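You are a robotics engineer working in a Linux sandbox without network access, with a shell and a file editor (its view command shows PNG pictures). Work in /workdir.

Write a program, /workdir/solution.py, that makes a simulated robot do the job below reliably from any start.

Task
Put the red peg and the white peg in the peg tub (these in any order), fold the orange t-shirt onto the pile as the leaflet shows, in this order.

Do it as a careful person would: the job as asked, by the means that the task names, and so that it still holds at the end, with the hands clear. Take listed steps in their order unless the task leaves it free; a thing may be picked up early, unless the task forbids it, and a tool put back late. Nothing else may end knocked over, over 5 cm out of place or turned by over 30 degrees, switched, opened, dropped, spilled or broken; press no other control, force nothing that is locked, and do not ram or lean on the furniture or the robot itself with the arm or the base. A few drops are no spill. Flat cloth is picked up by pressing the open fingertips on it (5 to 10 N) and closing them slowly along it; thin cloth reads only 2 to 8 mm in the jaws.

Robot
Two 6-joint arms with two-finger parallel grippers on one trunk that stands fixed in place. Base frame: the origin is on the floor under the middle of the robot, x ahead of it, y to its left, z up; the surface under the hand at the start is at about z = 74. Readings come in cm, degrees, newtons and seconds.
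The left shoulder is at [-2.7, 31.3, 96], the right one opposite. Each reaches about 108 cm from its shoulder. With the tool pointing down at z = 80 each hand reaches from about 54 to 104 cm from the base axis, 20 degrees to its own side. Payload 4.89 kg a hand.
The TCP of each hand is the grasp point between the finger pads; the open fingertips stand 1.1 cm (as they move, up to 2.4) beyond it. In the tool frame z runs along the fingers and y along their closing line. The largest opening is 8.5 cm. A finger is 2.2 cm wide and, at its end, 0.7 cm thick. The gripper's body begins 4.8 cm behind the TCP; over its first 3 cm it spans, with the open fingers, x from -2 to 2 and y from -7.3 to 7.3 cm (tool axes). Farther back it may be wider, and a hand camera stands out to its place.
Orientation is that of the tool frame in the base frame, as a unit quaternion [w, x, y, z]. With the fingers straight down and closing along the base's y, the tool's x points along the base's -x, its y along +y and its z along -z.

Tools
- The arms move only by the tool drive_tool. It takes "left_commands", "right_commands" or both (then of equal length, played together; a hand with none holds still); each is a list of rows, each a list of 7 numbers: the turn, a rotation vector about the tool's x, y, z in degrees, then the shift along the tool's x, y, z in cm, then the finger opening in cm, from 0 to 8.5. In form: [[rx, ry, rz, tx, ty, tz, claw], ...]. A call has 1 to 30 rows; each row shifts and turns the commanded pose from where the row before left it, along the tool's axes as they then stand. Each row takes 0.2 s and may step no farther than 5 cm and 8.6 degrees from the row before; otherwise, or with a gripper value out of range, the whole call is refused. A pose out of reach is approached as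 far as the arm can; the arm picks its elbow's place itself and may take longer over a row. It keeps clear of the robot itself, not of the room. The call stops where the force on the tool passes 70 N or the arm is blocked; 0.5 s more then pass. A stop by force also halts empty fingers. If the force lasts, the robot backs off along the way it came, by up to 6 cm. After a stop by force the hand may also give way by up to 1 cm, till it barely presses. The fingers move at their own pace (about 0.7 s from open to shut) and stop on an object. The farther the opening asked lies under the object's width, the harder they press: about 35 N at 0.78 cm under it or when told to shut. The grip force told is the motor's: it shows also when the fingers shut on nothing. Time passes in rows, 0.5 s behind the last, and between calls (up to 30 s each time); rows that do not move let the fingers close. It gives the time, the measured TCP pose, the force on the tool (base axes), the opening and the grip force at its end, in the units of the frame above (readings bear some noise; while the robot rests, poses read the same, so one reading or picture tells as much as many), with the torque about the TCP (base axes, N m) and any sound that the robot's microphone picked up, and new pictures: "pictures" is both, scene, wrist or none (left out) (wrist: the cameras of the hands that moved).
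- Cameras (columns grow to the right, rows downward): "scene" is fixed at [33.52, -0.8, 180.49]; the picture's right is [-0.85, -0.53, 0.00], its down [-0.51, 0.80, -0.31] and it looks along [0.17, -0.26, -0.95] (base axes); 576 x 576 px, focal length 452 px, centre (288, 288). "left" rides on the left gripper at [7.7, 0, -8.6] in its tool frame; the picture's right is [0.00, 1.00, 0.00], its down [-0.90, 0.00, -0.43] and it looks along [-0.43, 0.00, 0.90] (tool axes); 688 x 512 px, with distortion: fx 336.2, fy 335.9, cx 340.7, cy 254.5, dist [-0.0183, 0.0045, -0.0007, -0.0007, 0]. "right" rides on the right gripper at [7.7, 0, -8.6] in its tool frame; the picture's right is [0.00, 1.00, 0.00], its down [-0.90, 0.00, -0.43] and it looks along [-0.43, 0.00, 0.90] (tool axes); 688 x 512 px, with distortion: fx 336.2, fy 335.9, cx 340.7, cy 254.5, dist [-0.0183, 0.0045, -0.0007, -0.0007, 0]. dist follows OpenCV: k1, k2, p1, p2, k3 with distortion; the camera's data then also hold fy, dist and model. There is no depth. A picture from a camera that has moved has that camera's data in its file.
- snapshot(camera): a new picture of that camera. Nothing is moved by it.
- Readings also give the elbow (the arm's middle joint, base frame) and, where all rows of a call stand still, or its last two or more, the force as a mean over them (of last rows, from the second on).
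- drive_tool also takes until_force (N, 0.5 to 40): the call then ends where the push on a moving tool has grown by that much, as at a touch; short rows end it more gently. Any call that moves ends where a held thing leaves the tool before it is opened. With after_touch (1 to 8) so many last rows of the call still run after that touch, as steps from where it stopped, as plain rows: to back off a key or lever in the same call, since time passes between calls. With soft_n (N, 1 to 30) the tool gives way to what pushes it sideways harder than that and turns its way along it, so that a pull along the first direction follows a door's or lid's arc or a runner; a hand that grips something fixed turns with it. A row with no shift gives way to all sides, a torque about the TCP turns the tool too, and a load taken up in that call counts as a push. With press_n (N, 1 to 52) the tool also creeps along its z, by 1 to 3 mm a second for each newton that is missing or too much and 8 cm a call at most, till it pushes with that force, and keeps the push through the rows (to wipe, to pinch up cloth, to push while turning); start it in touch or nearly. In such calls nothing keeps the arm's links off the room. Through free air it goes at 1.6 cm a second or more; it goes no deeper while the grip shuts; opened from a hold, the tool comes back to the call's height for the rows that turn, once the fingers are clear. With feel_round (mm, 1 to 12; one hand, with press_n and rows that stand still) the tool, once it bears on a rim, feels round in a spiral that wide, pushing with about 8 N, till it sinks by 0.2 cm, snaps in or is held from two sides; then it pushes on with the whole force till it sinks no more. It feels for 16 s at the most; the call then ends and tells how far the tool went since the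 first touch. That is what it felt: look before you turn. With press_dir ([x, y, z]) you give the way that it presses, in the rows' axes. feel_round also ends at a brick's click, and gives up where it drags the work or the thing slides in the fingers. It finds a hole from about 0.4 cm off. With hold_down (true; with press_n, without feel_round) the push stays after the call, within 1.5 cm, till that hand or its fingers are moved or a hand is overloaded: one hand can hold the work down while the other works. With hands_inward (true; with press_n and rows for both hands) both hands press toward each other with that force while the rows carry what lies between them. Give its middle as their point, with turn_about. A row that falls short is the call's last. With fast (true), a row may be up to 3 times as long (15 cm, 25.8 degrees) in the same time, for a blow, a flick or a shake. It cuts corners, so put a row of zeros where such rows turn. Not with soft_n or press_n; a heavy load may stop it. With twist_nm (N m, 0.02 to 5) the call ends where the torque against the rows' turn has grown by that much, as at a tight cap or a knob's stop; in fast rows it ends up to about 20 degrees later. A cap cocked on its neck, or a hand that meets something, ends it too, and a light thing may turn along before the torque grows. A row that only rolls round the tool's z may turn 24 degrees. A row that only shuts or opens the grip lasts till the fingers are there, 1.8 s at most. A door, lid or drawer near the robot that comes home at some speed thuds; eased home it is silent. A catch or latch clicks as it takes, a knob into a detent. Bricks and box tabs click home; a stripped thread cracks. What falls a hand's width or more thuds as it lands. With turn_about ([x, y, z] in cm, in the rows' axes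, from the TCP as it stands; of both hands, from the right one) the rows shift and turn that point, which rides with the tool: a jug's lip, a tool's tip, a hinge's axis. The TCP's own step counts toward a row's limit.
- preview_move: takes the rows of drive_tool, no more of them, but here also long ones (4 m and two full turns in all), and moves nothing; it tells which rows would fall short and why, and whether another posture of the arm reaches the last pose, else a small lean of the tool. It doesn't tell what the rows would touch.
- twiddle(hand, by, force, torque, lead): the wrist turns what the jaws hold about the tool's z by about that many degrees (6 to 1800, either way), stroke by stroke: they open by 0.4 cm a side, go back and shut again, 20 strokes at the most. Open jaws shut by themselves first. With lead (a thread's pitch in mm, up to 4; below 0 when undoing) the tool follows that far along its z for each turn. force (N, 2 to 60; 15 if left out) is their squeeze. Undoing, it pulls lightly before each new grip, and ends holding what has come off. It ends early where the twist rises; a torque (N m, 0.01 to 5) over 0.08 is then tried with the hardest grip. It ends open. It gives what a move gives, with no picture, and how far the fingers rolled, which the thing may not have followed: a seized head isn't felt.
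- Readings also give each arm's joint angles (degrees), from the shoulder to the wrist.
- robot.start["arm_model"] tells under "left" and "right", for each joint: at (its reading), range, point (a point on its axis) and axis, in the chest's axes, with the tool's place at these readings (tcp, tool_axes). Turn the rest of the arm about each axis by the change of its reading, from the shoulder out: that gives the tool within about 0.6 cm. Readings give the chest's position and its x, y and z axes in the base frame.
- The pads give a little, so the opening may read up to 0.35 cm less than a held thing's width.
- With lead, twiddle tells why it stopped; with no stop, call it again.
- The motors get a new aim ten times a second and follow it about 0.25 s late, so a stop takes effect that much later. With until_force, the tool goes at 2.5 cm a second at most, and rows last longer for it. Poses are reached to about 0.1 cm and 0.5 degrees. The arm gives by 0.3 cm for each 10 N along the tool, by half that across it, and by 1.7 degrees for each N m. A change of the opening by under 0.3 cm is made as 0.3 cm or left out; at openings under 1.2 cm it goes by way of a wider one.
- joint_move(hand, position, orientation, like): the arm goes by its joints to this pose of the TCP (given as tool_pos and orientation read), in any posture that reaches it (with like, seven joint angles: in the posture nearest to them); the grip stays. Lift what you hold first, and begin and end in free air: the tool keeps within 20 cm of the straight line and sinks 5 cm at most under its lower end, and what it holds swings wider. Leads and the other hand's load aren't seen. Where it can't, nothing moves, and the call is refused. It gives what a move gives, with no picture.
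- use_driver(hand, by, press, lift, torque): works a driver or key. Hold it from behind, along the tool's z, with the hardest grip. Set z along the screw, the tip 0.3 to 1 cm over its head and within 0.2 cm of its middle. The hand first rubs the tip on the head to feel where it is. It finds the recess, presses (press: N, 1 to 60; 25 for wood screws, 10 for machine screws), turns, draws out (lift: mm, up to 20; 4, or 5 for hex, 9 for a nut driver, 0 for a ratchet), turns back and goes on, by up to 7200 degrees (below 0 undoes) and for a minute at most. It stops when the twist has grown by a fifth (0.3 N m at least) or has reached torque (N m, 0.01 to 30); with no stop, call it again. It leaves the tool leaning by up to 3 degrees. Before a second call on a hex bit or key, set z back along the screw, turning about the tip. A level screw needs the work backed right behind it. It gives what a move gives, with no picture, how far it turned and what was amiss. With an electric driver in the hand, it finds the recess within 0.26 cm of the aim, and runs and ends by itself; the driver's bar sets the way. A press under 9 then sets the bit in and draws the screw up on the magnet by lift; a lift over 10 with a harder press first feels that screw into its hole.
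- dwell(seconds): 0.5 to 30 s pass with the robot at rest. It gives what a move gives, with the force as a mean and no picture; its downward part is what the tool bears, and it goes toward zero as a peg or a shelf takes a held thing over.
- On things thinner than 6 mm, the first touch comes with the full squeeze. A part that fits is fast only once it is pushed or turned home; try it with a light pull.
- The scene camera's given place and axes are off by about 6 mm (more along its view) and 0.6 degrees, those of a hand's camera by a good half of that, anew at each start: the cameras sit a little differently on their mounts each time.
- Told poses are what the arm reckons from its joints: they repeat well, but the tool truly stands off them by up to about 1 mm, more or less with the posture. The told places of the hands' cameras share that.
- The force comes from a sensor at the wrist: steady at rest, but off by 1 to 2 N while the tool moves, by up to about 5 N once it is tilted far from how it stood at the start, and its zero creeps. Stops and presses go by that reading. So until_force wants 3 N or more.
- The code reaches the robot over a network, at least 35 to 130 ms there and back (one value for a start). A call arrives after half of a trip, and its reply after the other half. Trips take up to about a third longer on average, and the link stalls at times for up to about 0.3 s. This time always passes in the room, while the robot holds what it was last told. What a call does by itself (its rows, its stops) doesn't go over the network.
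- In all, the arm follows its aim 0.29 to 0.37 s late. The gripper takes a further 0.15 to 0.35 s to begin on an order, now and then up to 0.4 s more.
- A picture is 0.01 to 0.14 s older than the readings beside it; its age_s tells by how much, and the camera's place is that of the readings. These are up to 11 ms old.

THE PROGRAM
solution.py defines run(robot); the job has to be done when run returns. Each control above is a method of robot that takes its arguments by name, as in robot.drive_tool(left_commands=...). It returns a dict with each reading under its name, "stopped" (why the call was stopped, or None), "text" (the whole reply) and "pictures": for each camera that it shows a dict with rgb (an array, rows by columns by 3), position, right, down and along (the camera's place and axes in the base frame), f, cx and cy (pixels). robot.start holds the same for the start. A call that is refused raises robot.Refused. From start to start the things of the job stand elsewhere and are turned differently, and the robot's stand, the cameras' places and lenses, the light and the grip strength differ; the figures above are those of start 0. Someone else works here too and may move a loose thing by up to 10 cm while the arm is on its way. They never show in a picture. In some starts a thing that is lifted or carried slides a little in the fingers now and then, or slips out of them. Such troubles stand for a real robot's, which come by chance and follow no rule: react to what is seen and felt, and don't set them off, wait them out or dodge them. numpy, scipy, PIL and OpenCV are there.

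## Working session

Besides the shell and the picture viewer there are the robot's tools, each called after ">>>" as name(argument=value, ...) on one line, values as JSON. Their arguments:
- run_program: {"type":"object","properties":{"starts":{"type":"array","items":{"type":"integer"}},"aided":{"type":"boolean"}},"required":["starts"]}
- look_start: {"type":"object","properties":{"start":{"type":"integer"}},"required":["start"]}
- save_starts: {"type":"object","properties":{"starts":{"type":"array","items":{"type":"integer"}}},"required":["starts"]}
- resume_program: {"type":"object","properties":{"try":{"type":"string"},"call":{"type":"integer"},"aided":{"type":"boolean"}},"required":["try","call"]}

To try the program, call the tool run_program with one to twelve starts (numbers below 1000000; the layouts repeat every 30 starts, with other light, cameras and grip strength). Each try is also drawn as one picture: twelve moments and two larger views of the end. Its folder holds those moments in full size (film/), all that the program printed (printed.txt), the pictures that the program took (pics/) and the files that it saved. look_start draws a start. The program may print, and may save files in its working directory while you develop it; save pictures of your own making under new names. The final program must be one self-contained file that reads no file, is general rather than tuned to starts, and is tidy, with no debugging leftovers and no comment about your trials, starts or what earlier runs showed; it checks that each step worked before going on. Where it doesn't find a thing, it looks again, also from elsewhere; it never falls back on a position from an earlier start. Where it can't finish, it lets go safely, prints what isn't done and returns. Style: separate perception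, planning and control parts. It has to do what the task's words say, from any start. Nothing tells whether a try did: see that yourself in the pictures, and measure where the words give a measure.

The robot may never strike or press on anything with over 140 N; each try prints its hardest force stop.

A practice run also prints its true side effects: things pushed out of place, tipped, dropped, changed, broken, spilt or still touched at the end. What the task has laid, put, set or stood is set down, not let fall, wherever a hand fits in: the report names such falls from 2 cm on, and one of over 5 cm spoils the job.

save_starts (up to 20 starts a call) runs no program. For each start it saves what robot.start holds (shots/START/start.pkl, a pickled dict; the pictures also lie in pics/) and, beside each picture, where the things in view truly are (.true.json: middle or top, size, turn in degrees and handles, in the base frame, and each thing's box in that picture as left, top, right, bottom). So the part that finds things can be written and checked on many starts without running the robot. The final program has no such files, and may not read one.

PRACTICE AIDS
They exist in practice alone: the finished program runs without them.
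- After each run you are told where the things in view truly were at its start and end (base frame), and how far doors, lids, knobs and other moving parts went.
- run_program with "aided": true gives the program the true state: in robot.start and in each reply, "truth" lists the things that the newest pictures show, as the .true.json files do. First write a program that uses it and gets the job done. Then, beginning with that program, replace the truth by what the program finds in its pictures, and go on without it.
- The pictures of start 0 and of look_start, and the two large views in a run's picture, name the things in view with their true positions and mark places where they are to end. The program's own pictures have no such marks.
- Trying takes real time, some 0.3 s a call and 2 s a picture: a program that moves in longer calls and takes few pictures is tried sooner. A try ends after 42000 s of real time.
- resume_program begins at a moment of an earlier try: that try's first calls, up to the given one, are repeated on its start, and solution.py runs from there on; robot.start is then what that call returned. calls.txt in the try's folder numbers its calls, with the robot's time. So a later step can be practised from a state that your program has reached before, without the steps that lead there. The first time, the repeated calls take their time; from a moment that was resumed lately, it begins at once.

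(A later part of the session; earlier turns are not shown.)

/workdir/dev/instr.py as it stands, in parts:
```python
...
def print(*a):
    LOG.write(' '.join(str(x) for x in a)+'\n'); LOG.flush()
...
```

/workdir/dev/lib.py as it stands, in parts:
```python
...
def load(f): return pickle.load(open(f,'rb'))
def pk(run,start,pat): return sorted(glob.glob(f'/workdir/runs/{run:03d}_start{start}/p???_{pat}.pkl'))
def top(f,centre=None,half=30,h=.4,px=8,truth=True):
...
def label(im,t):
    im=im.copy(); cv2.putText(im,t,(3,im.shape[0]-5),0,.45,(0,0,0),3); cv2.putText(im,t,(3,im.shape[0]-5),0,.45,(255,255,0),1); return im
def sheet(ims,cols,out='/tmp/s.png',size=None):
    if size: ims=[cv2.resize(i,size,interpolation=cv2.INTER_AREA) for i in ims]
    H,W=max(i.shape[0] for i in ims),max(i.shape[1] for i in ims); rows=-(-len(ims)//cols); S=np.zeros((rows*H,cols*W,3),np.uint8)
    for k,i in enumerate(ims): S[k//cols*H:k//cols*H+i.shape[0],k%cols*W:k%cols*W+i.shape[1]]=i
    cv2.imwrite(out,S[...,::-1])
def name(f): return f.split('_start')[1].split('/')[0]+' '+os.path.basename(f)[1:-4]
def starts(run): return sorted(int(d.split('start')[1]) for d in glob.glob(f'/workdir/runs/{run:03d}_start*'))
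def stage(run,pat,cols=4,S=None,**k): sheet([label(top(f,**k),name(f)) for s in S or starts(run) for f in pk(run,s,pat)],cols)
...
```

```bash
cd /workdir; cat dev/e5.py
```

```text
D=dict(s1='plain',Amid=0,along=0,hem=(3,1.4),swing='p1',shake=0,seq=0,sp=(3,1.5,1.2),slean=0,up=('a',3,1.4),tr='b',redo=1)
VAR={4:dict(),
     6:dict(s1='shake',hem=(2.2,1.0),swing='p2',sp=(2.2,1.1,.8),up=('a',2.4,1.0),tr='d'),
     14:dict(s1='edge',shake=1,seq=1,up=('b',3,1.2),tr='d'),
     16:dict(Amid=1,hem=(3,2.3),swing='small',slean=25,up=('b',3,1.2),tr='collar'),
     17:dict(along=1,hem=(3,.8),swing='pump',sp='edge',tr='b'),
     19:dict(s1='shake',along=1,shake=1,seq=1,sp=(2.2,1.1,.8),up=('d',3,1.5),tr='one'),
     22:dict(Amid=1,s1='shake',swing='p15',hem=(2.2,1.0),slean=25,tr='one'),
     24:dict(swing='small',shake=1,sp='edge',seq=1,up=('d',3,1.5),tr='d'),
     28:dict(s1='edge',along=1,swing='p15',sp=(3,1.5,.8),up=('b',3,.8),tr='b'),
     0:dict(s1='shake',swing='p1',shake=1,hem=(2.6,1.2),seq=1,up=('a',3,.8),tr='d'),
     8:dict(s1='edge',Amid=1,swing='p1',hem=(2.2,1.0),tr='b'),
     12:dict(s1='shake',swing='p15',shake=1,seq=2,up=('b',3,1.2),tr='collar')}
SW={'p1':(-28,[(-14,44),(0,44),(0,44),(0,31),(-5,20),(-11,13)],20),
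    'p15':(-28,[(-14,44),(0,44),(0,44),(0,38),(-2,26),(-8,16)],19),
    'p2':(-28,[(-14,44),(0,44),(0,44),(0,44),(0,31),(-5,20),(-11,13)],16),
    'pump':(0,[(-13,44),(-26,44),(-26,44),(-13,44),(0,44),(0,41),(0,28),(-4,17),(-10,11)],22),
    'small':(-14,[(0,43),(0,43),(0,39),(-3,29),(-12,19),(-21,11)],11)}
def best(plans):
    plans=[p for p in plans if p]
    if not plans: raise Trouble('no plan')
    return min(plans,key=lambda p:p.cost)
class Job:
    def __init__(s,robot):
        s.h=Hands(robot); T=[o for o in robot.start['truth'] if o['name'].startswith('orange')][0]
        s.lay=min(LAY,key=lambda k:np.linalg.norm(np.array(T['centre'][:2])-LAY[k][3])); th,a0,b0=LAY[s.lay][:3]
        s.h.set_frame(Frame(towards(th)*a0+towards(th+90)*b0,th)); s.p=Planner(s.h.frame); s.V=dict(D,**VAR.get(s.lay,{})); print(s.lay,s.V)
        s.p.boxes['leaflet']=Box(Frame(np.array([70.,25]),0),(15,32),27)
    def go(s,goals):
        t=s.p.travel(s.h.spots(),goals)
        if not t: raise Trouble('no way')
        s.h.follow(t,opening={h:8.5 for h in goals})
    def look(s,name,centre,radius,height=0,hand=None):
        TAG[0]=name; centre=np.array(centre,float)
        for h in ([hand] if hand else sorted(HANDS,key=lambda h:s.p.arms[h].distance(centre))):
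            for spot in s.p.viewpoints(h,centre,radius,height):
                t=s.p.travel(s.h.spots(),{h:spot})
                if t:
                    s.h.follow(t,opening={h:8.5}); return s.h.picture(h)
        raise Trouble('no view')
    def shirt(s,name,centre,radius,height=.4):
        v=TopView(s.look(name,centre,radius),centre,36,height); m=v.shirt()
        if m is None: raise Trouble('no shirt')
        print(name,'area',round(m.sum()*PIXEL**2),'whole',v.whole(m)); return v.grid[m]
    def cycle(s,holds,legs,senses=(1,-1)):
        t=time.time(); p=s.p.cycle(s.h.spots(),holds,legs,senses); print('   plan',list(holds),p and round(p.cost,1),f'{time.time()-t:.1f}s'); return p
    def take(s,plan,name):
        TAG[0]=name
        s.h.follow(plan.legs['travel'],opening={h:k.opening for h,k in plan.holds.items()}); s.h.follow(plan.legs['down'],step=3.1)
        for h in plan.holds: s.h.picture(h,name+'0')
        s.h.pinch(plan.holds)
        for h in plan.holds: s.h.picture(h,name+'1')
        if any(s.h.width(h)<.08 for h in plan.holds):
            s.put(plan,name+'miss'); raise Trouble('missed')
    def put(s,plan,name):
        for h in plan.holds: s.h.picture(h,name+'2')
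        s.h.grip({h:[max(3,k.opening)]*2 for h,k in plan.holds.items()}); s.h.rise(plan.holds,7)
        for h in plan.holds: s.h.picture(h,name+'3')
    def pegs(s):
        s.go({}); s.h.picture('scene','survey'); P=LAY[s.lay]; s.pile=Frame(s.h.frame.local(P[4]),P[5]+90-s.h.frame.angle)
        s.p.boxes['pile']=Box(s.pile,(12,10),4.2); s.p.boxes['heap']=Box(Frame(TRUTH['orange t-shirt']['centre'][:2],0),(5,5),10)
        s.look('over',s.pile.outer([10,8]),30)
        for k,name in enumerate(('red peg','white peg')):
            for attempt in range(2):
                s.look('tub',TRUTH['peg tub top']['top'][:2],11,4,hand='right'); s.look('pegs',s.pile.origin,13,4.2,hand='right')
                G,T=TRUTH[name],TRUTH['peg tub top']; tub=Frame(T['top'][:2],T['yaw']); c=G['centre'][:2]; plans=[]
                for off in (0,30,-30,55,-55):
                    q=tub.outer(np.array([0,1.5] if off==0 else [1.8,0])*(1-2*k)); tn=(tub.angle+off-G['yaw']+90)%180-90
                    p=s.cycle({'right':Hold(c,G['centre'][2]-.5,G['yaw']+90,4.2,slack=0,hover=7)},
                        dict(carry={'right':[Key(c,13,0,mode='level',steady=10),Key(q,11,tn,mode='level',steady=10)]},lower={'right':[Key(q,1.2,tn,mode='level',steady=30)]}))
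                    if p: break
                if not p: print('no peg plan'); break
                s.h.follow(p.legs['travel'],opening={'right':4.2}); s.h.picture('right','peghover'); print('moved',r1(TRUTH[name]['centre']-G['centre']))
                if np.linalg.norm(TRUTH[name]['centre']-G['centre'])>.5: continue
                s.h.follow(p.legs['down']); s.h.grip({'right':[1.2]*3}); s.h.picture('right','peggrip'); s.h.follow(p.legs['carry']); s.h.picture('right','tubhover')
                print('tub moved',r1(TRUTH['peg tub top']['top']-T['top'])); d=np.append((TRUTH['peg tub top']['top']-T['top'])[:2],[0]*4)
                if np.abs(d).max()>.5: s.h.follow({'right':[s.h.spots()['right']+d]})
                s.h.follow({'right':p.legs['lower']['right']+d},until_force=6); s.h.grip({'right':[s.h.width('right')+.9]*2}); s.h.rise(['right'],10); break
        s.look('tubend',TRUTH['peg tub top']['top'][:2],11,4,hand='right'); T=TRUTH['peg tub top']; tub=Frame(T['top'][:2],T['yaw'])
        s.p.boxes['tub']=Box(tub,(7,5.5),5); s.m=max(.8,tub.outer([[7,5.5],[7,-5.5],[-7,5.5],[-7,-5.5]])[:,1].max()-1)+24; print('m',s.m)
    def pair(s,pts,span,turn=(0,0),**kw):
        return {h:[Key(np.array([a,s.m+SIDE[h]*span/2]),z,turn[i],**kw) for a,z in pts] for i,h in enumerate(HANDS)}
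    def open_heap(s):
        V=s.V; c=TRUTH['orange t-shirt']['centre'][:2]; m=True
        for h in HANDS:
            v=TopView(s.look('heap',c,20,hand=h),c,30,.8); m=m&v.shirt()
        P=v.grid[m]; E=sleeve_ends(P); d=heading(E[0]-E[1]); G=[e+2.7*unit(P[np.linalg.norm(P-e,axis=1)<4].mean(0)-e) for e in E]
        if V['Amid']: G[0]=G[0]+2.2*towards(d+120)
        print('ends',r1(E),r1(G)); holds={h:Hold(g,1.0,d+(0 if V['along'] else 90),4 if not V['along'] else 3.4,hover=13) for h,g in zip(HANDS,G)}; tn=(90-d,)*2
        lift=s.pair([(14,38)],34,tn)
        for h,g in zip(HANDS,G): lift[h].insert(0,Key(g+SIDE[h]*2*towards(d),14))
        legs=dict(lift=lift,spread=s.pair([(14,38)],45,tn,steady=30))
        if V['s1']=='shake': legs['shake']=s.pair([(14,50),(14,37),(14,50),(14,37),(14,38)],41,tn,steady=30)
        legs['lay']=s.pair([(-4,36),(-4,23),(12,20),(24,8),(26,1.5)] if V['s1']=='edge' else [(3,36),(5,29),(20,14),(25,1.5)],41,tn)
        p=best([s.cycle(holds,legs)]); s.take(p,'slv'); s.h.follow(p.legs['lift']); s.h.follow(p.legs['spread'],until_force=3.5); del s.p.boxes['heap']
        S=s.h.spots(); span=S['left'][1]-S['right'][1]; print('SPAN',round(span,1)); s.h.picture('scene','hang1')
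        sh=lambda leg,less:{h:leg[h]+[0,SIDE[h]*(span-less-41)/2,0,0,0,0] for h in HANDS}
        if 'shake' in legs: s.h.follow(sh(p.legs['shake'],1.5),fast=True)
        s.h.follow(sh(p.legs['lay'],1),step=4.2); s.put(p,'slv')
    def hem_lay(s,P,name):
        V=s.V; w,ia=V['hem']; ib=1.5; C=sorted([c[:2] for c in TRUTH['orange t-shirt']['own_corners'][:2]],key=lambda p:-p[1]); e=unit(C[0]-C[1]); n=np.array([e[1],-e[0]])
        print('plain corners',[r1(extreme(P,(-1,k*.7))) for k in (1,-1)],'true',r1(C))
        C=[extreme(P[np.linalg.norm(P-c,axis=1)<3],-n+k*e) for c,k in zip(C,(1,-1))]; print('corners',r1(C))
        holds={h:Hold(c+n*(ia-.1)-SIDE[h]*e*(ib-.1),.7,heading(n),w) for h,c in zip(HANDS,C)}; tn=(-heading(n),)*2; span=31.0-2*ib
        st,rows,gain=SW[V['swing']]; am=48-gain; lift=s.pair([(16,44)],span,tn)
        for h in HANDS: lift[h].insert(0,Key(holds[h].point+n*5,14))
        legs=dict(lift=lift)
        if V['shake']: legs['shake']=s.pair([(16,57),(16,45),(16,57),(16,45)],span,tn,steady=30)
        legs['back']=s.pair([(am+st,44)],span,tn); legs['swing']=s.pair([(am+a,z) for a,z in rows],span,tn,steady=60)
        legs['lay']=s.pair([(9,6),(2.3+ia,1.2)],span,tn)
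        p=best([s.cycle(holds,legs)]); s.take(p,name); s.h.follow(p.legs['lift']); s.h.picture('scene','hang2')
        if V['shake']: s.h.follow(p.legs['shake'],fast=True)
        s.h.follow(p.legs['back'],step=3,rest=4); s.h.picture('scene','back'); s.swing(p.legs['swing']); s.h.picture('scene','swung')
        s.h.follow(p.legs['lay'],step=3.5); s.put(p,name)
    def swing(s,leg):
        if s.h.drive({h:s.h.rows(h,leg[h],[0]*len(leg[h])) for h in HANDS},fast=True): raise Trouble('swing stopped')
    def measure(s,P,straight,name):
        F=body_frame(P,straight); Q=F.local(P); st=np.arange(2,Q[:,0].max()-1,4.); r,l=sides(Q,st)
        print('MEAS',name,r1(F.origin),round(F.angle,1),'len',r1([Q[:,0].min(),Q[:,0].max()]),'\n     left',r1(l),'\n     right',r1(r)); return F,Q
    def arc(s,F,p,q,high,end,wish=(0,0)):
        keys=[]
        for t in np.radians([50,90,130,180]):
            f=(1-np.cos(t))/2; keys.append(Key(F.outer(p+(q-p)*f),.8+(end-.8)*f+high*np.sin(t),0,np.array(wish)*np.cos(t),steady=2))
        return keys
    def fold_side(s,F,Q,k,name):
        V=s.V; c=9.3; cor=extreme(Q[Q[:,0]<10],(-1,k)); tip=extreme(Q[Q[:,0]>20],(.3,k)); print('fold',k,'corner',r1(cor),'sleeve',r1(tip))
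        u=unit([-.5,k*.87]); nrm=np.array([-.87,-k*.5]); wish=-k*V['slean']*towards(F.angle+90)
        if V['sp']=='edge': w=3; pts=[(cor+[2,-k*.9],90),(tip-u*2+nrm*.9,heading(nrm))]
        else: w,ia,ib=V['sp']; pts=[(cor+[ia,-k*ib],90 if V['slean'] and 0 else 0),(tip-u*ia+nrm*(ib+.2),heading(u))]
        items=[]
        for i,(p,cl) in enumerate(pts):
            r=abs(p[1])-c; q=np.array([p[0],k*(c-r+1.2)])
            items.append((Hold(F.outer(p),.7,F.angle+cl,w,wish=wish),s.arc(F,p,q,max(2.5,.62*r),1.6+.4*(k>0)*i,wish)))
        groups=[[1],[0]] if V['seq']==1 else [[0],[1]] if V['seq'] else [[0,1]]
        for g in groups:
            ps=[s.cycle({h:items[i][0] for h,i in zip(hs,g)},dict(fold={h:items[i][1] for h,i in zip(hs,g)})) for hs in (HANDS,HANDS[::-1])]
            if len(g)>1 and not any(ps): groups+=[[1],[0]]; continue
            p=best(ps)
            s.take(p,name); s.h.follow(p.legs['fold'],step=3.2); s.put(p,name)
    def hem_up(s,F,Q):
        kind,w,ins=s.V['up']; L=Q[:,0].max(); yf=L-22.4; holds={}; leg={}; wish=(25 if kind=='b' else 0)*towards(F.angle)
        for h in HANDS:
            k=SIDE[h]; cor=extreme(Q[Q[:,0]<10],(-1,k)); p=cor+{'a':[ins,-k*1.5],'b':[ins,-k*2.2],'d':[ins,-k*ins]}[kind]
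            holds[h]=Hold(F.outer(p),1.0,F.angle+{'a':0,'b':90,'d':-k*45}[kind],w,wish=wish); q=np.array([2*yf-p[0]-1.5,p[1]])
            leg[h]=s.arc(F,p,q,11,2.6,wish)
            if kind=='b':
                for key in leg[h]: key.point=key.point-k*.6*towards(F.angle+90)
        p=best([s.cycle(holds,dict(fold=leg))]); s.take(p,'up'); s.h.follow(p.legs['fold'],step=4); s.put(p,'up')
    def transfer(s,F,Q):
        kind=s.V['tr']; L=Q[:,0].max(); plans=[]; far=kind=='collar'; sg=-1 if far else 1
        pts={}
        for h in (HANDS if kind!='one' else ['right']):
            k=-SIDE[h]; cor=extreme(Q,(-sg,k))
            pts[h]=np.array([1.2,0]) if kind=='one' else cor+{'b':[1.0,-k*2.0],'a':[1.5,-k*1.3],'d':[1.3,-k*1.3],'collar':[-2.2,-k*2.2]}[kind]
        cl=lambda h:F.angle+{'b':90,'a':0,'d':SIDE[h]*45,'collar':90,'one':0}[kind]
        holds={h:Hold(F.outer(p),1.4,cl(h),3.8,wish=sg*25*towards(F.angle)*(kind in('b','collar','one')),slack=15) for h,p in pts.items()}
        half=0 if kind=='one' else abs(pts['left'][1]-pts['right'][1])/2-(.6 if kind in('b','collar') else 0); mid=F.outer(np.mean(list(pts.values()),0))
        top=mid+sg*7*towards(F.angle); over=s.pile.outer([15 if not far else -12,0])
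        for sense in (1,-1):
            tot=sense*-180+wrap(s.pile.angle-F.angle); lift={}; lay={}
            for h in pts:
                at=lambda c,ang:c-SIDE[h]*half*towards(ang+90)
                lift[h]=[Key(at(mid+sg*2*towards(F.angle),F.angle),10),Key(at(top,F.angle),27)]
                lift[h]+=[Key(at(top+(over-top)*(i/10)**2*.6,F.angle+tot*i/10),29,tot*i/10) for i in range(1,11)]
                way=[(15,28.5),(13.5,22.5),(4,17),(-4,10),(-8.5,6.4)] if not far else [(-13,28.5),(-12.5,24),(-4,17),(3,10.5),(6.5,6.6)]
                lay[h]=[Key(s.pile.outer([a,SIDE[h]*half]),z,tot,sg*35*towards(s.pile.angle)*min(1,i/2)) for i,(a,z) in enumerate(way)]
            plans.append(s.cycle(holds,dict(lift=lift,lay=lay),(sense,)))
        if not any(plans) and kind!='one':
            s.V['tr']={'b':'d','d':'one','collar':'b','a':'b'}[kind]; print('fallback',s.V['tr']); return s.transfer(F,Q)
        p=best(plans); s.take(p,'tr'); s.h.follow(p.legs['lift']); s.h.picture('scene','hang3')
        for h in p.holds: s.h.picture(h,'hang3')
        s.h.follow(p.legs['lay'],step=3.5); s.put(p,'tr')
    def retry(s,f):
        for i in range(2):
            try: return f()
            except Trouble as e:
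                print('TROUBLE',e)
                if 'missed' not in str(e) or i: raise
def run(robot):
    j=Job(robot)
    try:
        j.m=25
        try: j.pegs()
        except Trouble as e: print('PEG TROUBLE',e); j.h.grip({'right':[4,4]}); j.h.rise(['right'],10)
        j.retry(j.open_heap); c=np.array([23,j.m])
        j.retry(lambda:j.hem_lay(j.shirt('s1',c-[6,0],27),'hem')); P=j.shirt('s2',c,28); F,Q=j.measure(P,20,'s2')
        if j.V['redo'] and (len(P)*PIXEL**2<1230 or Q[:,0].max()<39.5):
            j.V.update(shake=1,swing='p15' if j.V['swing']=='p1' else 'p1'); j.hem_lay(P,'hemb'); F,Q=j.measure(j.shirt('s2b',c,28),20,'s2b')
        j.retry(lambda:j.fold_side(F,Q,-1,'f1')); Q=F.local(P:=j.shirt('s3',c,28)); print('   left',r1(sides(Q,np.arange(2,41,4.))[1]),'\n   right',r1(sides(Q,np.arange(2,41,4.))[0]))
        j.retry(lambda:j.fold_side(F,Q,1,'f2')); F,Q=j.measure(j.shirt('s4',c,24,.8),35,'s4')
        j.retry(lambda:j.hem_up(F,Q)); F,Q=j.measure(j.shirt('s5',F.outer([30,0]),17,1.2),17,'s5')
        j.retry(lambda:j.transfer(F,Q)); j.measure(j.shirt('s6',j.pile.origin,17,5.2),17,'s6'); j.look('s6r',j.pile.origin,17,5,hand='right'); j.go({}); j.h.picture('scene','end')
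    except Exception:
        print(traceback.format_exc())
        try: j.h.picture('scene','fail')
        except Exception: pass
```

```bash
cd /workdir; cat dev/instr.py dev/lib.py dev/mock1.py dev/mk.sh dev/mockall.sh dev/layouts.py; ls runs/009_start6 runs/009_start6/pics | head -150; nproc; free -g
```

```text
# ---- dev only
import time, pickle, traceback
LOG=open('log.txt','w'); T0=time.time()
def print(*a):
    LOG.write(' '.join(str(x) for x in a)+'\n'); LOG.flush()
def r1(x): return np.round(np.array(x,float),1).tolist()
_drive=Hands.drive
def drive(s,rows,**how):
    st=_drive(s,rows,**how); S=s.spots(rows)
    print(f"  t={s.reading['time']:.1f} real={time.time()-T0:.0f} n={len(next(iter(rows.values())))} {how or ''} {'STOP '+str(st) if st else ''}",*[f"{h[0]}:{r1(S[h])} w={s.width(h)} F={s.reading[h+'_wrist_force']}" for h in rows])
    return st
Hands.drive=drive
NPIC=[0]; TRUTH={}
def picture(s,camera,name=None):
    r=s.robot.snapshot(camera=camera); p=dict(r['pictures'][camera])
    p.update({axis:s.frame.direction(p[axis]) for axis in ('right','down','along')},position=s.frame.place(p['position']),on_hand=camera in HANDS)
    tr={}
    for o in r.get('truth') or []:
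        d={k:(s.frame.place(v) if k in('centre','neck','top') else [s.frame.place(c) for c in v] if k.endswith('corners') else v-s.frame.angle if k=='yaw' else v) for k,v in o.items()}
        n=o['name']
        if 'centre' not in o: n+=' top'
        elif n.startswith('folded'): n='pile' if o['centre'][2]>76 else 'pile0'
        tr[n]=d
    TRUTH.update(tr); NPIC[0]+=1; name=name or TAG[0]
    if 'orange t-shirt' in tr: print('   truth',name,{k:(r1(v) if k!='lies_open' else v) for k,v in tr['orange t-shirt'].items() if k not in('name','box')})
    pickle.dump(dict(p,truth=tr,frame=(s.frame.origin,s.frame.angle),time=r.get('time'),spots=s.spots()),open(f'p{NPIC[0]:03d}_{name}_{camera}.pkl','wb'))
    return p
TAG=['x']; Hands.picture=picture
import sys,pickle,glob,os,numpy as np,cv2
sys.path.insert(0,'/workdir/dev')
src=''.join(open(f).read() for f in sorted(glob.glob('/workdir/src/[1-3]*.py')))
exec(compile(src,'src','exec'))
def load(f): return pickle.load(open(f,'rb'))
def pk(run,start,pat): return sorted(glob.glob(f'/workdir/runs/{run:03d}_start{start}/p???_{pat}.pkl'))
def top(f,centre=None,half=30,h=.4,px=8,truth=True):
    "ortho picture, a up, b left"
    p=load(f); T=p.get('truth',{}).get('orange t-shirt')
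    if centre is None: centre=(23,25)
    global PIXEL; old=PIXEL; PIXEL=1/px
    v=TopView(dict(p,on_hand=False),centre,half,h); PIXEL=old
    im=np.uint8(np.clip(v.rgb*v.seen[...,None],0,1)*255).copy()
    P=lambda q:(int((centre[1]+half-q[1])*px),int((centre[0]+half-q[0])*px))
    for k in range(-100,150,10):
        x,y=P((k,k)); cv2.line(im,(x,0),(x,5),(255,255,255)); cv2.line(im,(0,y),(5,y),(255,255,255))
        cv2.putText(im,str(k),(6,y+4),0,.3,(255,255,255)); cv2.putText(im,str(k),(x-6,14),0,.3,(255,255,255))
    if T and truth:
        for c,col in zip(T['own_corners']+[T['neck']],[(255,0,255),(0,0,255),(0,160,0),(0,255,255),(255,255,255)]): cv2.circle(im,P(c),2,col,-1)
    return im
def label(im,t):
    im=im.copy(); cv2.putText(im,t,(3,im.shape[0]-5),0,.45,(0,0,0),3); cv2.putText(im,t,(3,im.shape[0]-5),0,.45,(255,255,0),1); return im
def sheet(ims,cols,out='/tmp/s.png',size=None):
    if size: ims=[cv2.resize(i,size,interpolation=cv2.INTER_AREA) for i in ims]
    H,W=max(i.shape[0] for i in ims),max(i.shape[1] for i in ims); rows=-(-len(ims)//cols); S=np.zeros((rows*H,cols*W,3),np.uint8)
    for k,i in enumerate(ims): S[k//cols*H:k//cols*H+i.shape[0],k%cols*W:k%cols*W+i.shape[1]]=i
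    cv2.imwrite(out,S[...,::-1])
def name(f): return f.split('_start')[1].split('/')[0]+' '+os.path.basename(f)[1:-4]
def starts(run): return sorted(int(d.split('start')[1]) for d in glob.glob(f'/workdir/runs/{run:03d}_start*'))
def stage(run,pat,cols=4,S=None,**k): sheet([label(top(f,**k),name(f)) for s in S or starts(run) for f in pk(run,s,pat)],cols)
def raw(files,cols=4,size=(430,320),crop=None):
    ims=[]
    for f in files:
        im=load(f)['rgb']
        if crop: im=im[crop[1]:crop[3],crop[0]:crop[2]]
        ims.append(label(cv2.resize(im,size,interpolation=cv2.INTER_AREA),name(f)))
    sheet(ims,cols)
"kinematic mock: ideal shirt outlines by stage name"
import sys,pickle,json,numpy as np,os,cv2
from scipy.spatial.transform import Rotation as Rot
LL=pickle.load(open('/workdir/dev/layouts.pkl','rb'))
HALF=[(0,15.65),(24.7,15.65),(24.3,19.7),(32.3,23.3),(38.2,13),(42,4.3),(40.7,0)]
def sym(h): return np.array(h+[(a,-b) for a,b in h[::-1]])
class Mock:
    class Refused(Exception): pass
    def __init__(s,i,mod):
        s.start=pickle.load(open(f'/workdir/shots/{i}/start.pkl','rb')); s.l=l=LL[i%30]; s.T=dict(l['T']); s.mod=mod; s.i=i; s.st=dict(s.start); s.gap=99
        s.F=mod['Frame'](l['u']*l['a0']+l['v']*l['b0'],l['th'])
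        s.T['top']=[o for f in ('scene',) for o in json.load(open(f'/workdir/shots/{i}/pics/000_scene.true.json'))['things'] if 'top' in o][0]
        s.start['truth']=list(s.T.values())
    def drive_tool(s,**k):
        s.st=dict(s.st); n=0; M=s.mod; tr={}
        for h in ('left','right'):
            q=s.st[h+'_orientation']; p=np.array(s.st[h+'_tool_pos']);R=Rot.from_quat([*q[1:],q[0]]).as_matrix(); m=3 if k.get('fast') else 1
            rows=k.get(h+'_commands') or [[0]*6+[s.st[h+'_width']]]*len(k.get('left_commands') or k['right_commands']); n=len(rows); assert 1<=n<=30; tr[h]=[]
            for r in rows:
                assert np.linalg.norm(r[:3])<=8.6*m and np.linalg.norm(r[3:6])<=5*m and 0<=r[6]<=8.5,r
                p=p+R@r[3:6];R=R@Rot.from_rotvec(r[:3],degrees=True).as_matrix(); tr[h].append((p,R))
            q=Rot.from_matrix(R).as_quat(); s.st[h+'_tool_pos']=p.round(2).tolist(); s.st[h+'_orientation']=[q[3],*q[:3]]; s.st[h+'_width']=max(.4,r[6])
        import arm
        for a,b in zip(tr['left'],tr['right']):
            A,B=arm.chain('left',*a),arm.chain('right',*b); g=arm.gap(A,B) if np.linalg.norm(a[0]-b[0])<40 else (99,)
            if g[0]<.8 or max(A['D'],B['D'])>81.2 or min(A['D'],B['D'])<19 or max(abs(A['roll']),abs(B['roll']))>172: print('  layout',s.i,M['TAG'][0],'t',round(s.st['time'],1),'gap',np.round(g,1),[(round(c['D'],1),round(c['roll'])) for c in (A,B)]); break
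        s.st['time']+=n*.2+.6; s.st['stopped']=None
        return s.st
    def snapshot(s,camera):
        tag=s.mod['TAG'][0]; p=dict(s.start['pictures'][camera]); m=s.mod.get('JOB') and s.mod['JOB'][0].m or 25
        if camera!='scene':
            q=s.st[camera+'_orientation']; R=Rot.from_quat([*q[1:],q[0]]).as_matrix()
            p.update(position=np.array(s.st[camera+'_tool_pos'])+R@[7.7,0,-8.6],right=R[:,1],down=R@[-.9026,0,-.4306],along=R@[-.4306,0,.9026])
        T=dict(s.T); sh=T['orange t-shirt']=dict(T['orange t-shirt']); z=74.4; strip=[(0,9.4),(39.5,9.4),(42,4.3),(40.7,0)]
        poly={'s1':sym([(2,15),(17,16),(22,22),(24,20)]),'s2':sym(HALF),'s3':np.array(HALF+[(a,-b) for a,b in strip[::-1]]),'s4':sym(strip),'s5':sym([(19.5,9.4)]+strip[1:])}.get(tag[:2])
        if poly is not None: poly=s.F.outer(poly+[2.3,m]); sh['own_corners']=[[*poly[0],74],[*poly[-1],74]]
        elif tag[:2]=='s6': poly=s.F.outer(sym([(19.5,9.4)]+strip[1:])+[-16,-10]); z=79
        else:
            A,B=[np.array(c[:2]) for c in sh['own_corners'][2:]]; d=(A-B)/20.5; n=np.array([-d[1],d[0]]); poly=np.array([A+2*d,(A+B)/2+9*n,B-2*d,(A+B)/2-9*n])
        from ortho import project
        im=np.full_like(p['rgb'],(160,190,160)); cv2.fillPoly(im,[np.int32(project(p,np.column_stack([poly,[z]*len(poly)]))*8)],(220,120,50),cv2.LINE_AA,3); p['rgb']=im
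        return dict(s.st,pictures={camera:p},truth=[v for k,v in T.items() if k not in('pile','pile0','leaflet','peg tub')])
sys.path.insert(0,'/workdir/dev')
for i in sys.argv[1:]:
    os.makedirs(f'/tmp/mock/{i}',exist_ok=True); os.chdir(f'/tmp/mock/{i}')
    mod={'__name__':'__main__'}; exec(compile(open('/workdir/solution.py').read(),'solution.py','exec'),mod); mod['pickle']=type('P',(),{'dump':staticmethod(lambda *a:None)})
    m=Mock(int(i),mod); mod['run'](m); log=open('log.txt').read().splitlines()
    print(i,'done',round(m.st['time']),[l for l in log if 'TROUBLE' in l or 'no peg' in l],log[-6:] if any('Traceback' in l for l in log) else '',flush=True)
cd /workdir
python3 -c "
import pickle
L=pickle.load(open('dev/layouts.pkl','rb'))
print('LAY=',{k:(float(v['th']),round(float(v['a0']),1),round(float(v['b0']),1),v['T']['orange t-shirt']['centre'][:2],v['T']['pile']['centre'][:2],v['T']['pile']['yaw']) for k,v in L.items()})" > /tmp/lay.py
cat src/[1-4]*.py dev/instr.py /tmp/lay.py "$@" > solution.py
cd /workdir; A=(); B=(); k=0
for i in "$@"; do if (( k++ % 2 )); then B+=($i); else A+=($i); fi; done
(OMP_NUM_THREADS=1 python3 -W ignore dev/mock1.py ${A[@]} 2>&1 | cut -c1-150) & (OMP_NUM_THREADS=1 python3 -W ignore dev/mock1.py ${B[@]} 2>&1 | cut -c1-150); wait
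for i in "$@"; do echo $i $(grep '   plan' /tmp/mock/$i/log.txt | sed "s/.*\] //; s/ .*//" | tr '\n' '|'); done
import sys;sys.path.insert(0,'/workdir/dev')
from ortho import *
import glob
def things(i):
    T={}
    for j in (i,i+30):
      for f in glob.glob(f'/workdir/shots/{j}/pics/*.true.json'):
        for o in json.load(open(f))['things']:
            if 'centre' in o:
                n=o['name']
                if n.startswith('folded'): n='pile' if o['centre'][2]>76 else 'pile0'
                T[n]=o
    return T
if __name__=='__main__':
  out={}
  for i in range(30):
    s=pickle.load(open(f'/workdir/shots/{i}/start.pkl','rb')); T=things(i)
    o=ortho(s['pictures']['scene'],0,170,-110,110,0.25)
    hsv=cv2.cvtColor(cv2.GaussianBlur(o,(5,5),0),cv2.COLOR_RGB2HSV).astype(int); f=cv2.GaussianBlur(o,(5,5),0).astype(float)
    g=(f[...,1]-np.maximum(f[...,0],f[...,2]))/(f.sum(-1)+1)*3
    m=cv2.morphologyEx((g>0.05).astype(np.uint8),cv2.MORPH_OPEN,np.ones((7,7)))
    n,l,st,_=cv2.connectedComponentsWithStats(m); m=(l==1+np.argmax(st[1:,4]))
    r,c=np.nonzero(m); P=np.stack([170-r*.25,110-c*.25],1)
    H=cv2.convexHull(P.astype(np.float32))[:,0]; pc=np.array(T['pile']['centre'][:2])
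    best=None
    for th in np.arange(-70,20,.25):
        u=np.array([np.cos(np.radians(th)),np.sin(np.radians(th))]); v=np.array([-u[1],u[0]])
        a0=(H@u).min()
        if not 10<pc@u-a0<20: continue
        sc=((P@u-a0)<1.5).sum()
        if best is None or sc>best[0]: best=(sc,th,u,v,a0)
    _,th,u,v,a0=best; b0=pc@v+10
    F=lambda p:np.array([np.array(p[:2])@u-a0,np.array(p[:2])@v-b0]).round(0)
    out[i]=dict(th=th,u=u,v=v,a0=a0,b0=b0,T=T)
    print(i,th,'L',F([6,42]),'R',F([6,-42]),'pile',F(pc),T['pile']['yaw']+90-th,'heap',F(T['orange t-shirt']['centre']),'tub',F(T['peg tub']['centre']) if 'peg tub' in T else None,'leaf',F(T['leaflet']['centre']) if 'leaflet' in T else None,'b',int((P@v).min()-b0),int((P@v).max()-b0),'a',int((P@u).max()-a0))
  pickle.dump(out,open('/workdir/dev/layouts.pkl','wb'))
runs/009_start6:
calls.txt
film
film.png
log.txt
p001_survey_scene.pkl
p002_over_right.pkl
p003_tub_right.pkl
p004_pegs_right.pkl
p005_peghover_right.pkl
p006_peggrip_right.pkl
p007_tubhover_right.pkl
p008_tub_right.pkl
p009_pegs_right.pkl
p010_peghover_right.pkl
p011_peggrip_right.pkl
p012_tubhover_right.pkl
p013_tubend_right.pkl
p014_heap_left.pkl
p015_heap_right.pkl
p016_slv0_left.pkl
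p017_slv0_right.pkl
p018_slv1_left.pkl
p019_slv1_right.pkl
p020_hang1_scene.pkl
p021_slv2_left.pkl
p022_slv2_right.pkl
p023_slv3_left.pkl
p024_slv3_right.pkl
p025_s1_left.pkl
p026_hem0_left.pkl
p027_hem0_right.pkl
p028_hem1_left.pkl
p029_hem1_right.pkl
p030_hang2_scene.pkl
p031_back_scene.pkl
p032_swung_scene.pkl
p033_hem2_left.pkl
p034_hem2_right.pkl
p035_hem3_left.pkl
p036_hem3_right.pkl
p037_s2_left.pkl
p038_f10_left.pkl
p039_f10_right.pkl
p040_f11_left.pkl
p041_f11_right.pkl
p042_f12_left.pkl
p043_f12_right.pkl
p044_f13_left.pkl
p045_f13_right.pkl
p046_s3_left.pkl
p047_f20_right.pkl
p048_f20_left.pkl
p049_f21_right.pkl
p050_f21_left.pkl
p051_f22_right.pkl
p052_f22_left.pkl
p053_f23_right.pkl
p054_f23_left.pkl
p055_s4_left.pkl
p056_up0_left.pkl
p057_up0_right.pkl
p058_up1_left.pkl
p059_up1_right.pkl
p060_upmiss2_left.pkl
p061_upmiss2_right.pkl
p062_upmiss3_left.pkl
p063_upmiss3_right.pkl
p064_up0_left.pkl
p065_up0_right.pkl
p066_up1_left.pkl
p067_up1_right.pkl
p068_up2_left.pkl
p069_up2_right.pkl
p070_up3_left.pkl
p071_up3_right.pkl
p072_s5_left.pkl
p073_tr0_left.pkl
p074_tr0_right.pkl
p075_tr1_left.pkl
p076_tr1_right.pkl
p077_hang3_scene.pkl
p078_hang3_left.pkl
p079_hang3_right.pkl
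p080_tr2_left.pkl
p081_tr2_right.pkl
p082_tr3_left.pkl
p083_tr3_right.pkl
p084_s6_right.pkl
p085_s6r_right.pkl
p086_end_scene.pkl
pics
printed.txt
solution.py

runs/009_start6/pics:
000_left.json
000_left.png
000_right.json
000_right.png
000_scene.json
000_scene.png
002_scene.json
002_scene.png
004_right.json
004_right.png
007_right.json
007_right.png
009_right.json
009_right.png
012_right.json
012_right.png
015_right.json
015_right.png
018_right.json
018_right.png
024_right.json
024_right.png
027_right.json
027_right.png
029_right.json
029_right.png
033_right.json
033_right.png
035_right.json
035_right.png
042_right.json
042_right.png
045_left.json
045_left.png
048_right.json
048_right.png
052_left.json
052_left.png
053_right.json
053_right.png
056_left.json
056_left.png
057_right.json
057_right.png
061_scene.json
061_scene.png
065_left.json
065_left.png
066_right.json
066_right.png
069_left.json
069_left.png
070_right.json
070_right.png
2
               total        used        free      shared  buff/cache   available
Mem:               3           0           3           0           0           3
Swap:              0           0           0
```

View /workdir/start0/pics/000_scene.png

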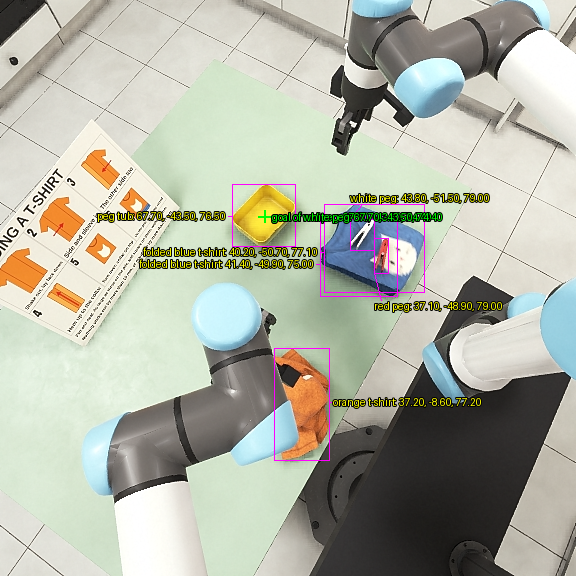

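```bash
cd /workdir; cat > /tmp/v.py <<'E'
from lib import *
ims=[]
for f in pk(9,6,'over_right')+pk(9,4,'s2_left'):
    ims.append(load(f)['rgb'])
sheet(ims,2,'/tmp/a.png')
stage(9,'s4_*',cols=6,half=27,px=5,centre=(23,25))
E
cd dev; python3 /tmp/v.py 2>&1 || PYTHONPATH=/workdir/dev python3 /tmp/v.py; cat /workdir/runs/009_start6/printed.txt | head -30
```

```text
Traceback (most recent call last):
  File "/tmp/v.py", line 1, in <module>
    from lib import *
ModuleNotFoundError: No module named 'lib'Traceback (most recent call last):
  File "/tmp/v.py", line 1, in <module>
    from lib import *
  File "/workdir/dev/lib.py", line 1, in <module>
    import sys,pickle,glob,os,numpy as np,cv2
ModuleNotFoundError: No module named 'cv2'
```

```bash
cd /workdir; cat > dev/py <<'E'
#!/bin/sh
PYTHONPATH=/workdir/dev:$PYTHONPATH OMP_NUM_THREADS=1 exec python3 -W ignore "$@"
E
chmod +x dev/py; dev/py /tmp/v.py; cat /workdir/runs/009_start6/printed.txt | head -30
```

```text
(no output)
```

View /tmp/a.png

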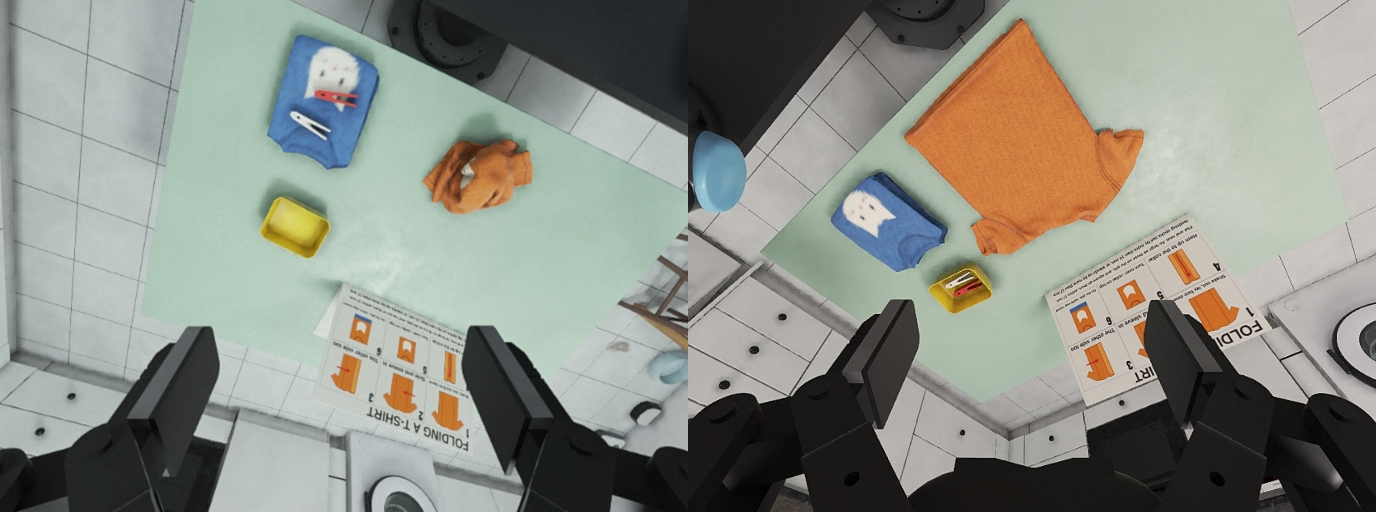

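View /tmp/s.png

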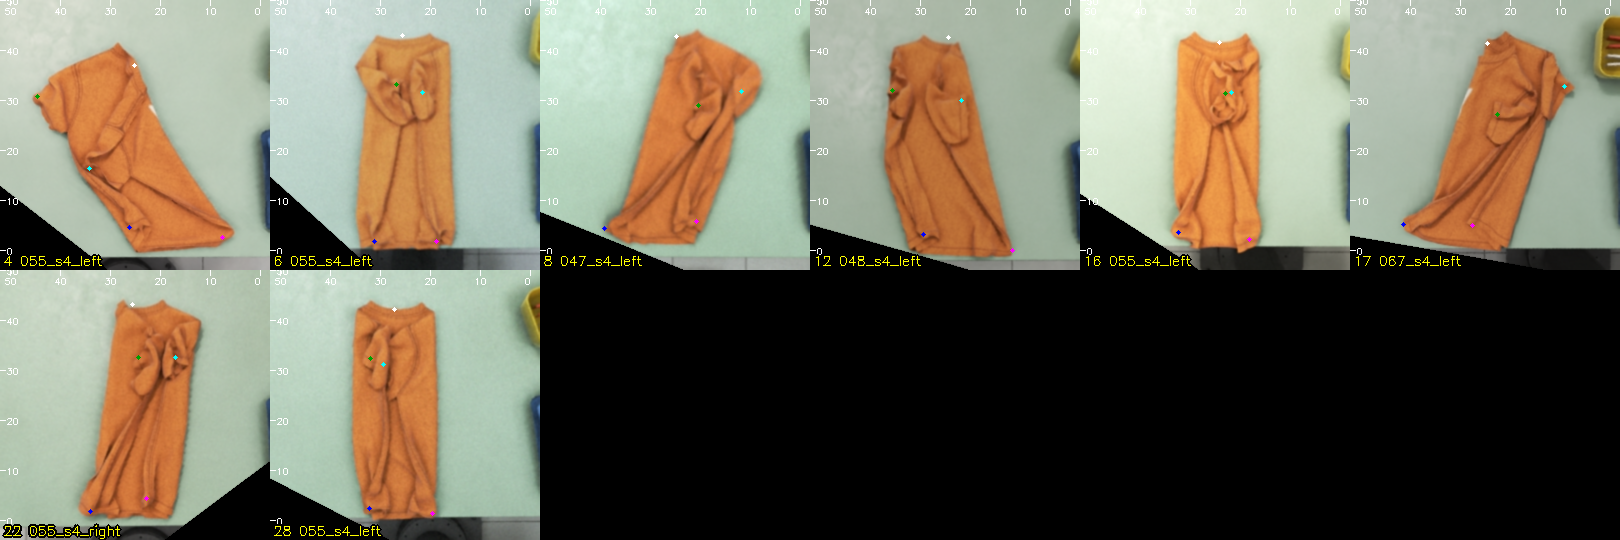

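```bash
cd /workdir; cat > /tmp/v.py <<'E'
from lib import *
import json
ims=[]
for s in starts(9):
    for f in pk(9,s,'s5_*'): ims.append(label(top(f,centre=(32,25),half=18,px=9,h=1.2),name(f)))
    for f in pk(9,s,'s6r_*'): ims.append(label(top(f,centre=(15,-10),half=18,px=9,h=5),name(f)))
sheet(ims,5)
# leaflet
best=[]
for f in glob.glob('/workdir/runs/009_start*/p*_s2_left.pkl')+glob.glob('/workdir/runs/009_start*/p*_over_right.pkl'):
    pass
im=cv2.imread('/workdir/shots/4/pics/000_left.png'); print(im.shape)
ims=[cv2.rotate(load(f)['rgb'],cv2.ROTATE_180)[60:330] for s in (4,16,24,28) for f in pk(9,s,'s2_left')]
sheet(ims,2,'/tmp/a.png')
E
dev/py /tmp/v.py; cat shots/4/pics/000_scene.true.json | head -c 2500
```

```text
(512, 688, 3)
{"time_s": 0.0, "things": [{"name": "red peg", "centre": [43.8, -30.1, 79.0], "size": [8.4, 2.1, 1.6], "yaw": -75.0, "tilt": 0, "foot_top_z": [78.2, 79.8], "box": [331, 394, 372, 426]}, {"name": "peg tub", "top": [70.0, -30.9, 74.4], "size": [12.2, 9.2], "yaw": -98.0}, {"name": "white peg", "centre": [50.4, -32.7, 79.0], "size": [8.4, 2.1, 1.6], "yaw": -95.0, "tilt": 0, "foot_top_z": [78.2, 79.8], "box": [369, 379, 402, 419]}, {"name": "orange t-shirt", "centre": [44.2, 0.8, 77.2], "corners": [[54.4, -4.2, 74.4], [39.3, 12.5, 74.8], [34.2, 5.1, 74.2], [51.4, -9.1, 74.3]], "top_z": 85.1, "own_corners": [[52.1, 1.3, 74.1], [44.9, 0.4, 74.1], [39.2, 10.6, 74.1], [49.8, -6.9, 74.1]], "lies_open": 0.2, "neck": [35.8, 3.0, 74.5], "box": [199, 257, 311, 338]}, {"name": "folded blue t-shirt", "centre": [46.9, -31.9, 77.1], "size": [18.9, 22.9, 2.1], "yaw": -86.0, "tilt": 0, "foot_top_z": [76.1, 78.2], "box": [303, 345, 433, 478]}, {"name": "folded blue t-shirt", "centre": [48.1, -31.2, 75.0], "size": [18.9, 22.9, 2.1], "yaw": -89.0, "tilt":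 0, "foot_top_z": [73.8, 76.2], "box": [303, 343, 422, 413]}, {"name": "peg tub", "centre": [70.0, -30.9, 76.5], "size": [14.0, 11.0, 5.0], "yaw": -98.0, "tilt": 0, "foot_top_z": [74.0, 79.0], "box": [413, 288, 492, 368]}]}
```

View /tmp/s.png

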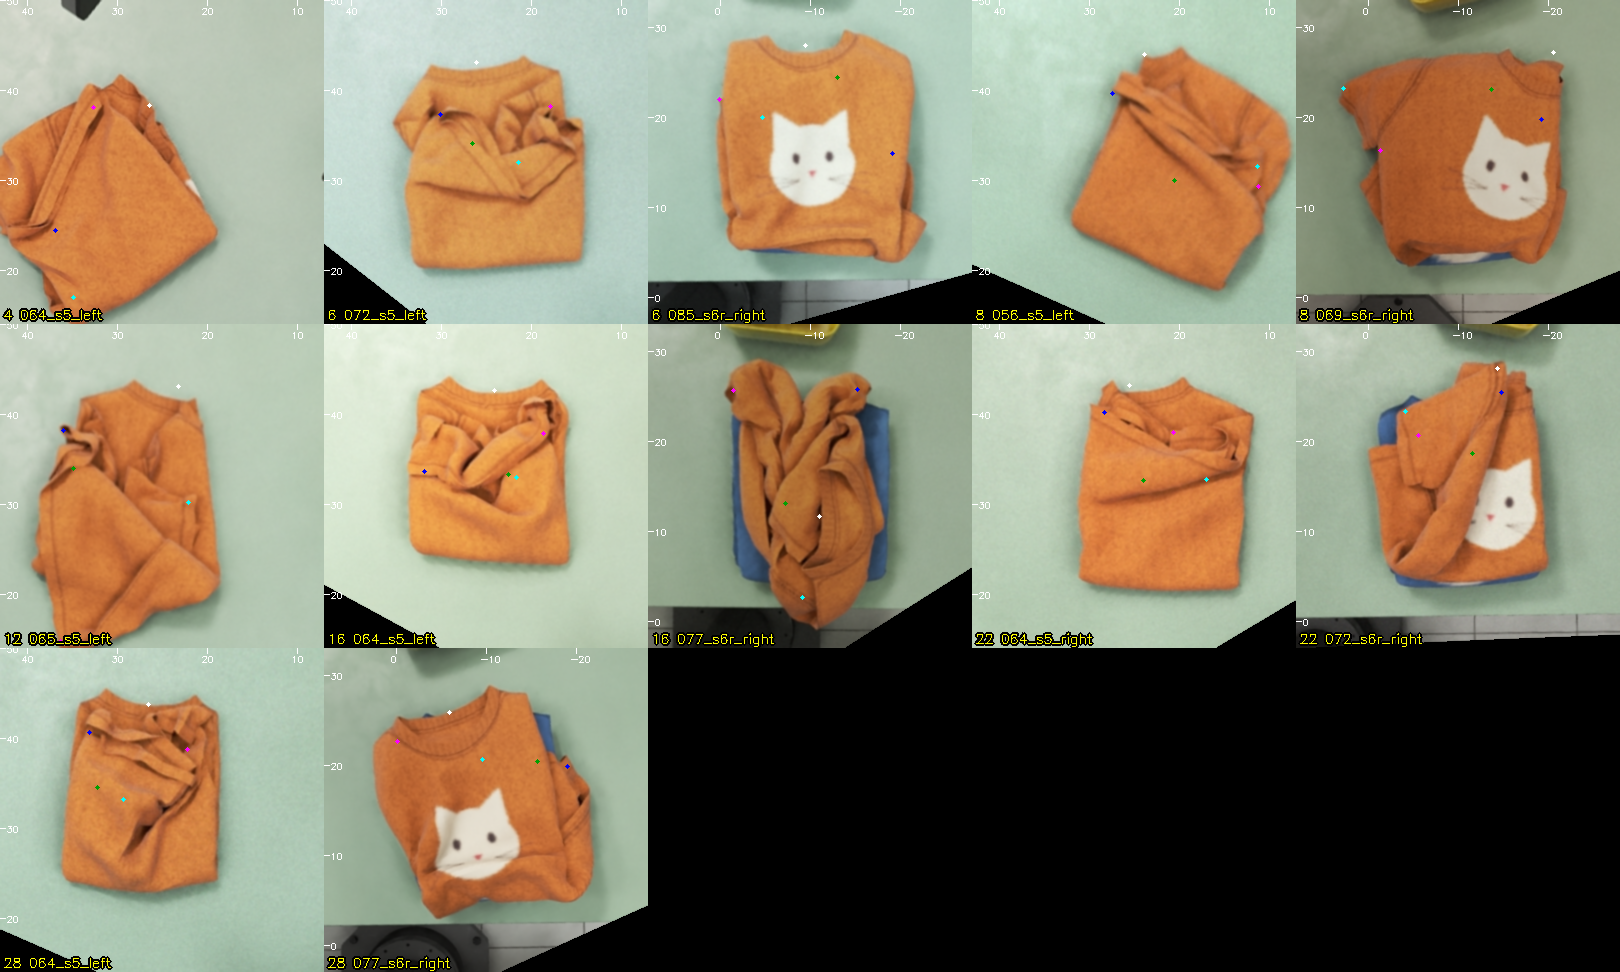

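```bash
cd /workdir; cat > /tmp/v.py <<'E'
from lib import *
import json
# find the picture in which the leaflet is largest
best=[]
for s in range(40):
    for c in ('scene','left','right'):
        for o in json.load(open(f'/workdir/shots/{s}/pics/000_{c}.true.json'))['things']:
            if 'leaflet' in o['name'] and 'box' in o:
                b=o['box']; best.append(((b[2]-b[0])*(b[3]-b[1]),s,c,b))
best.sort(reverse=True); print(best[:8])
ims=[]
for _,s,c,b in best[:2]:
    im=cv2.imread(f'/workdir/shots/{s}/pics/000_{c}.png')[...,::-1][max(0,b[1]):b[3],max(0,b[0]):b[2]]
    ims.append(cv2.resize(cv2.rotate(im,cv2.ROTATE_180),None,fx=2.5,fy=2.5,interpolation=cv2.INTER_CUBIC))
sheet(ims,2,'/tmp/a.png')
E
dev/py /tmp/v.py
```

```text
[(78988, 19, 'left', [67, 320, 470, 516]), (70296, 6, 'left', [198, 314, 546, 516]), (69184, 24, 'left', [138, 328, 506, 516]), (58740, 36, 'left', [198, 338, 528, 516]), (51975, 19, 'right', [462, 291, 693, 516]), (49862, 36, 'scene', [305, 0, 519, 233]), (45567, 19, 'scene', [393, 47, 576, 296]), (37392, 34, 'left', [178, 388, 482, 511])]
```

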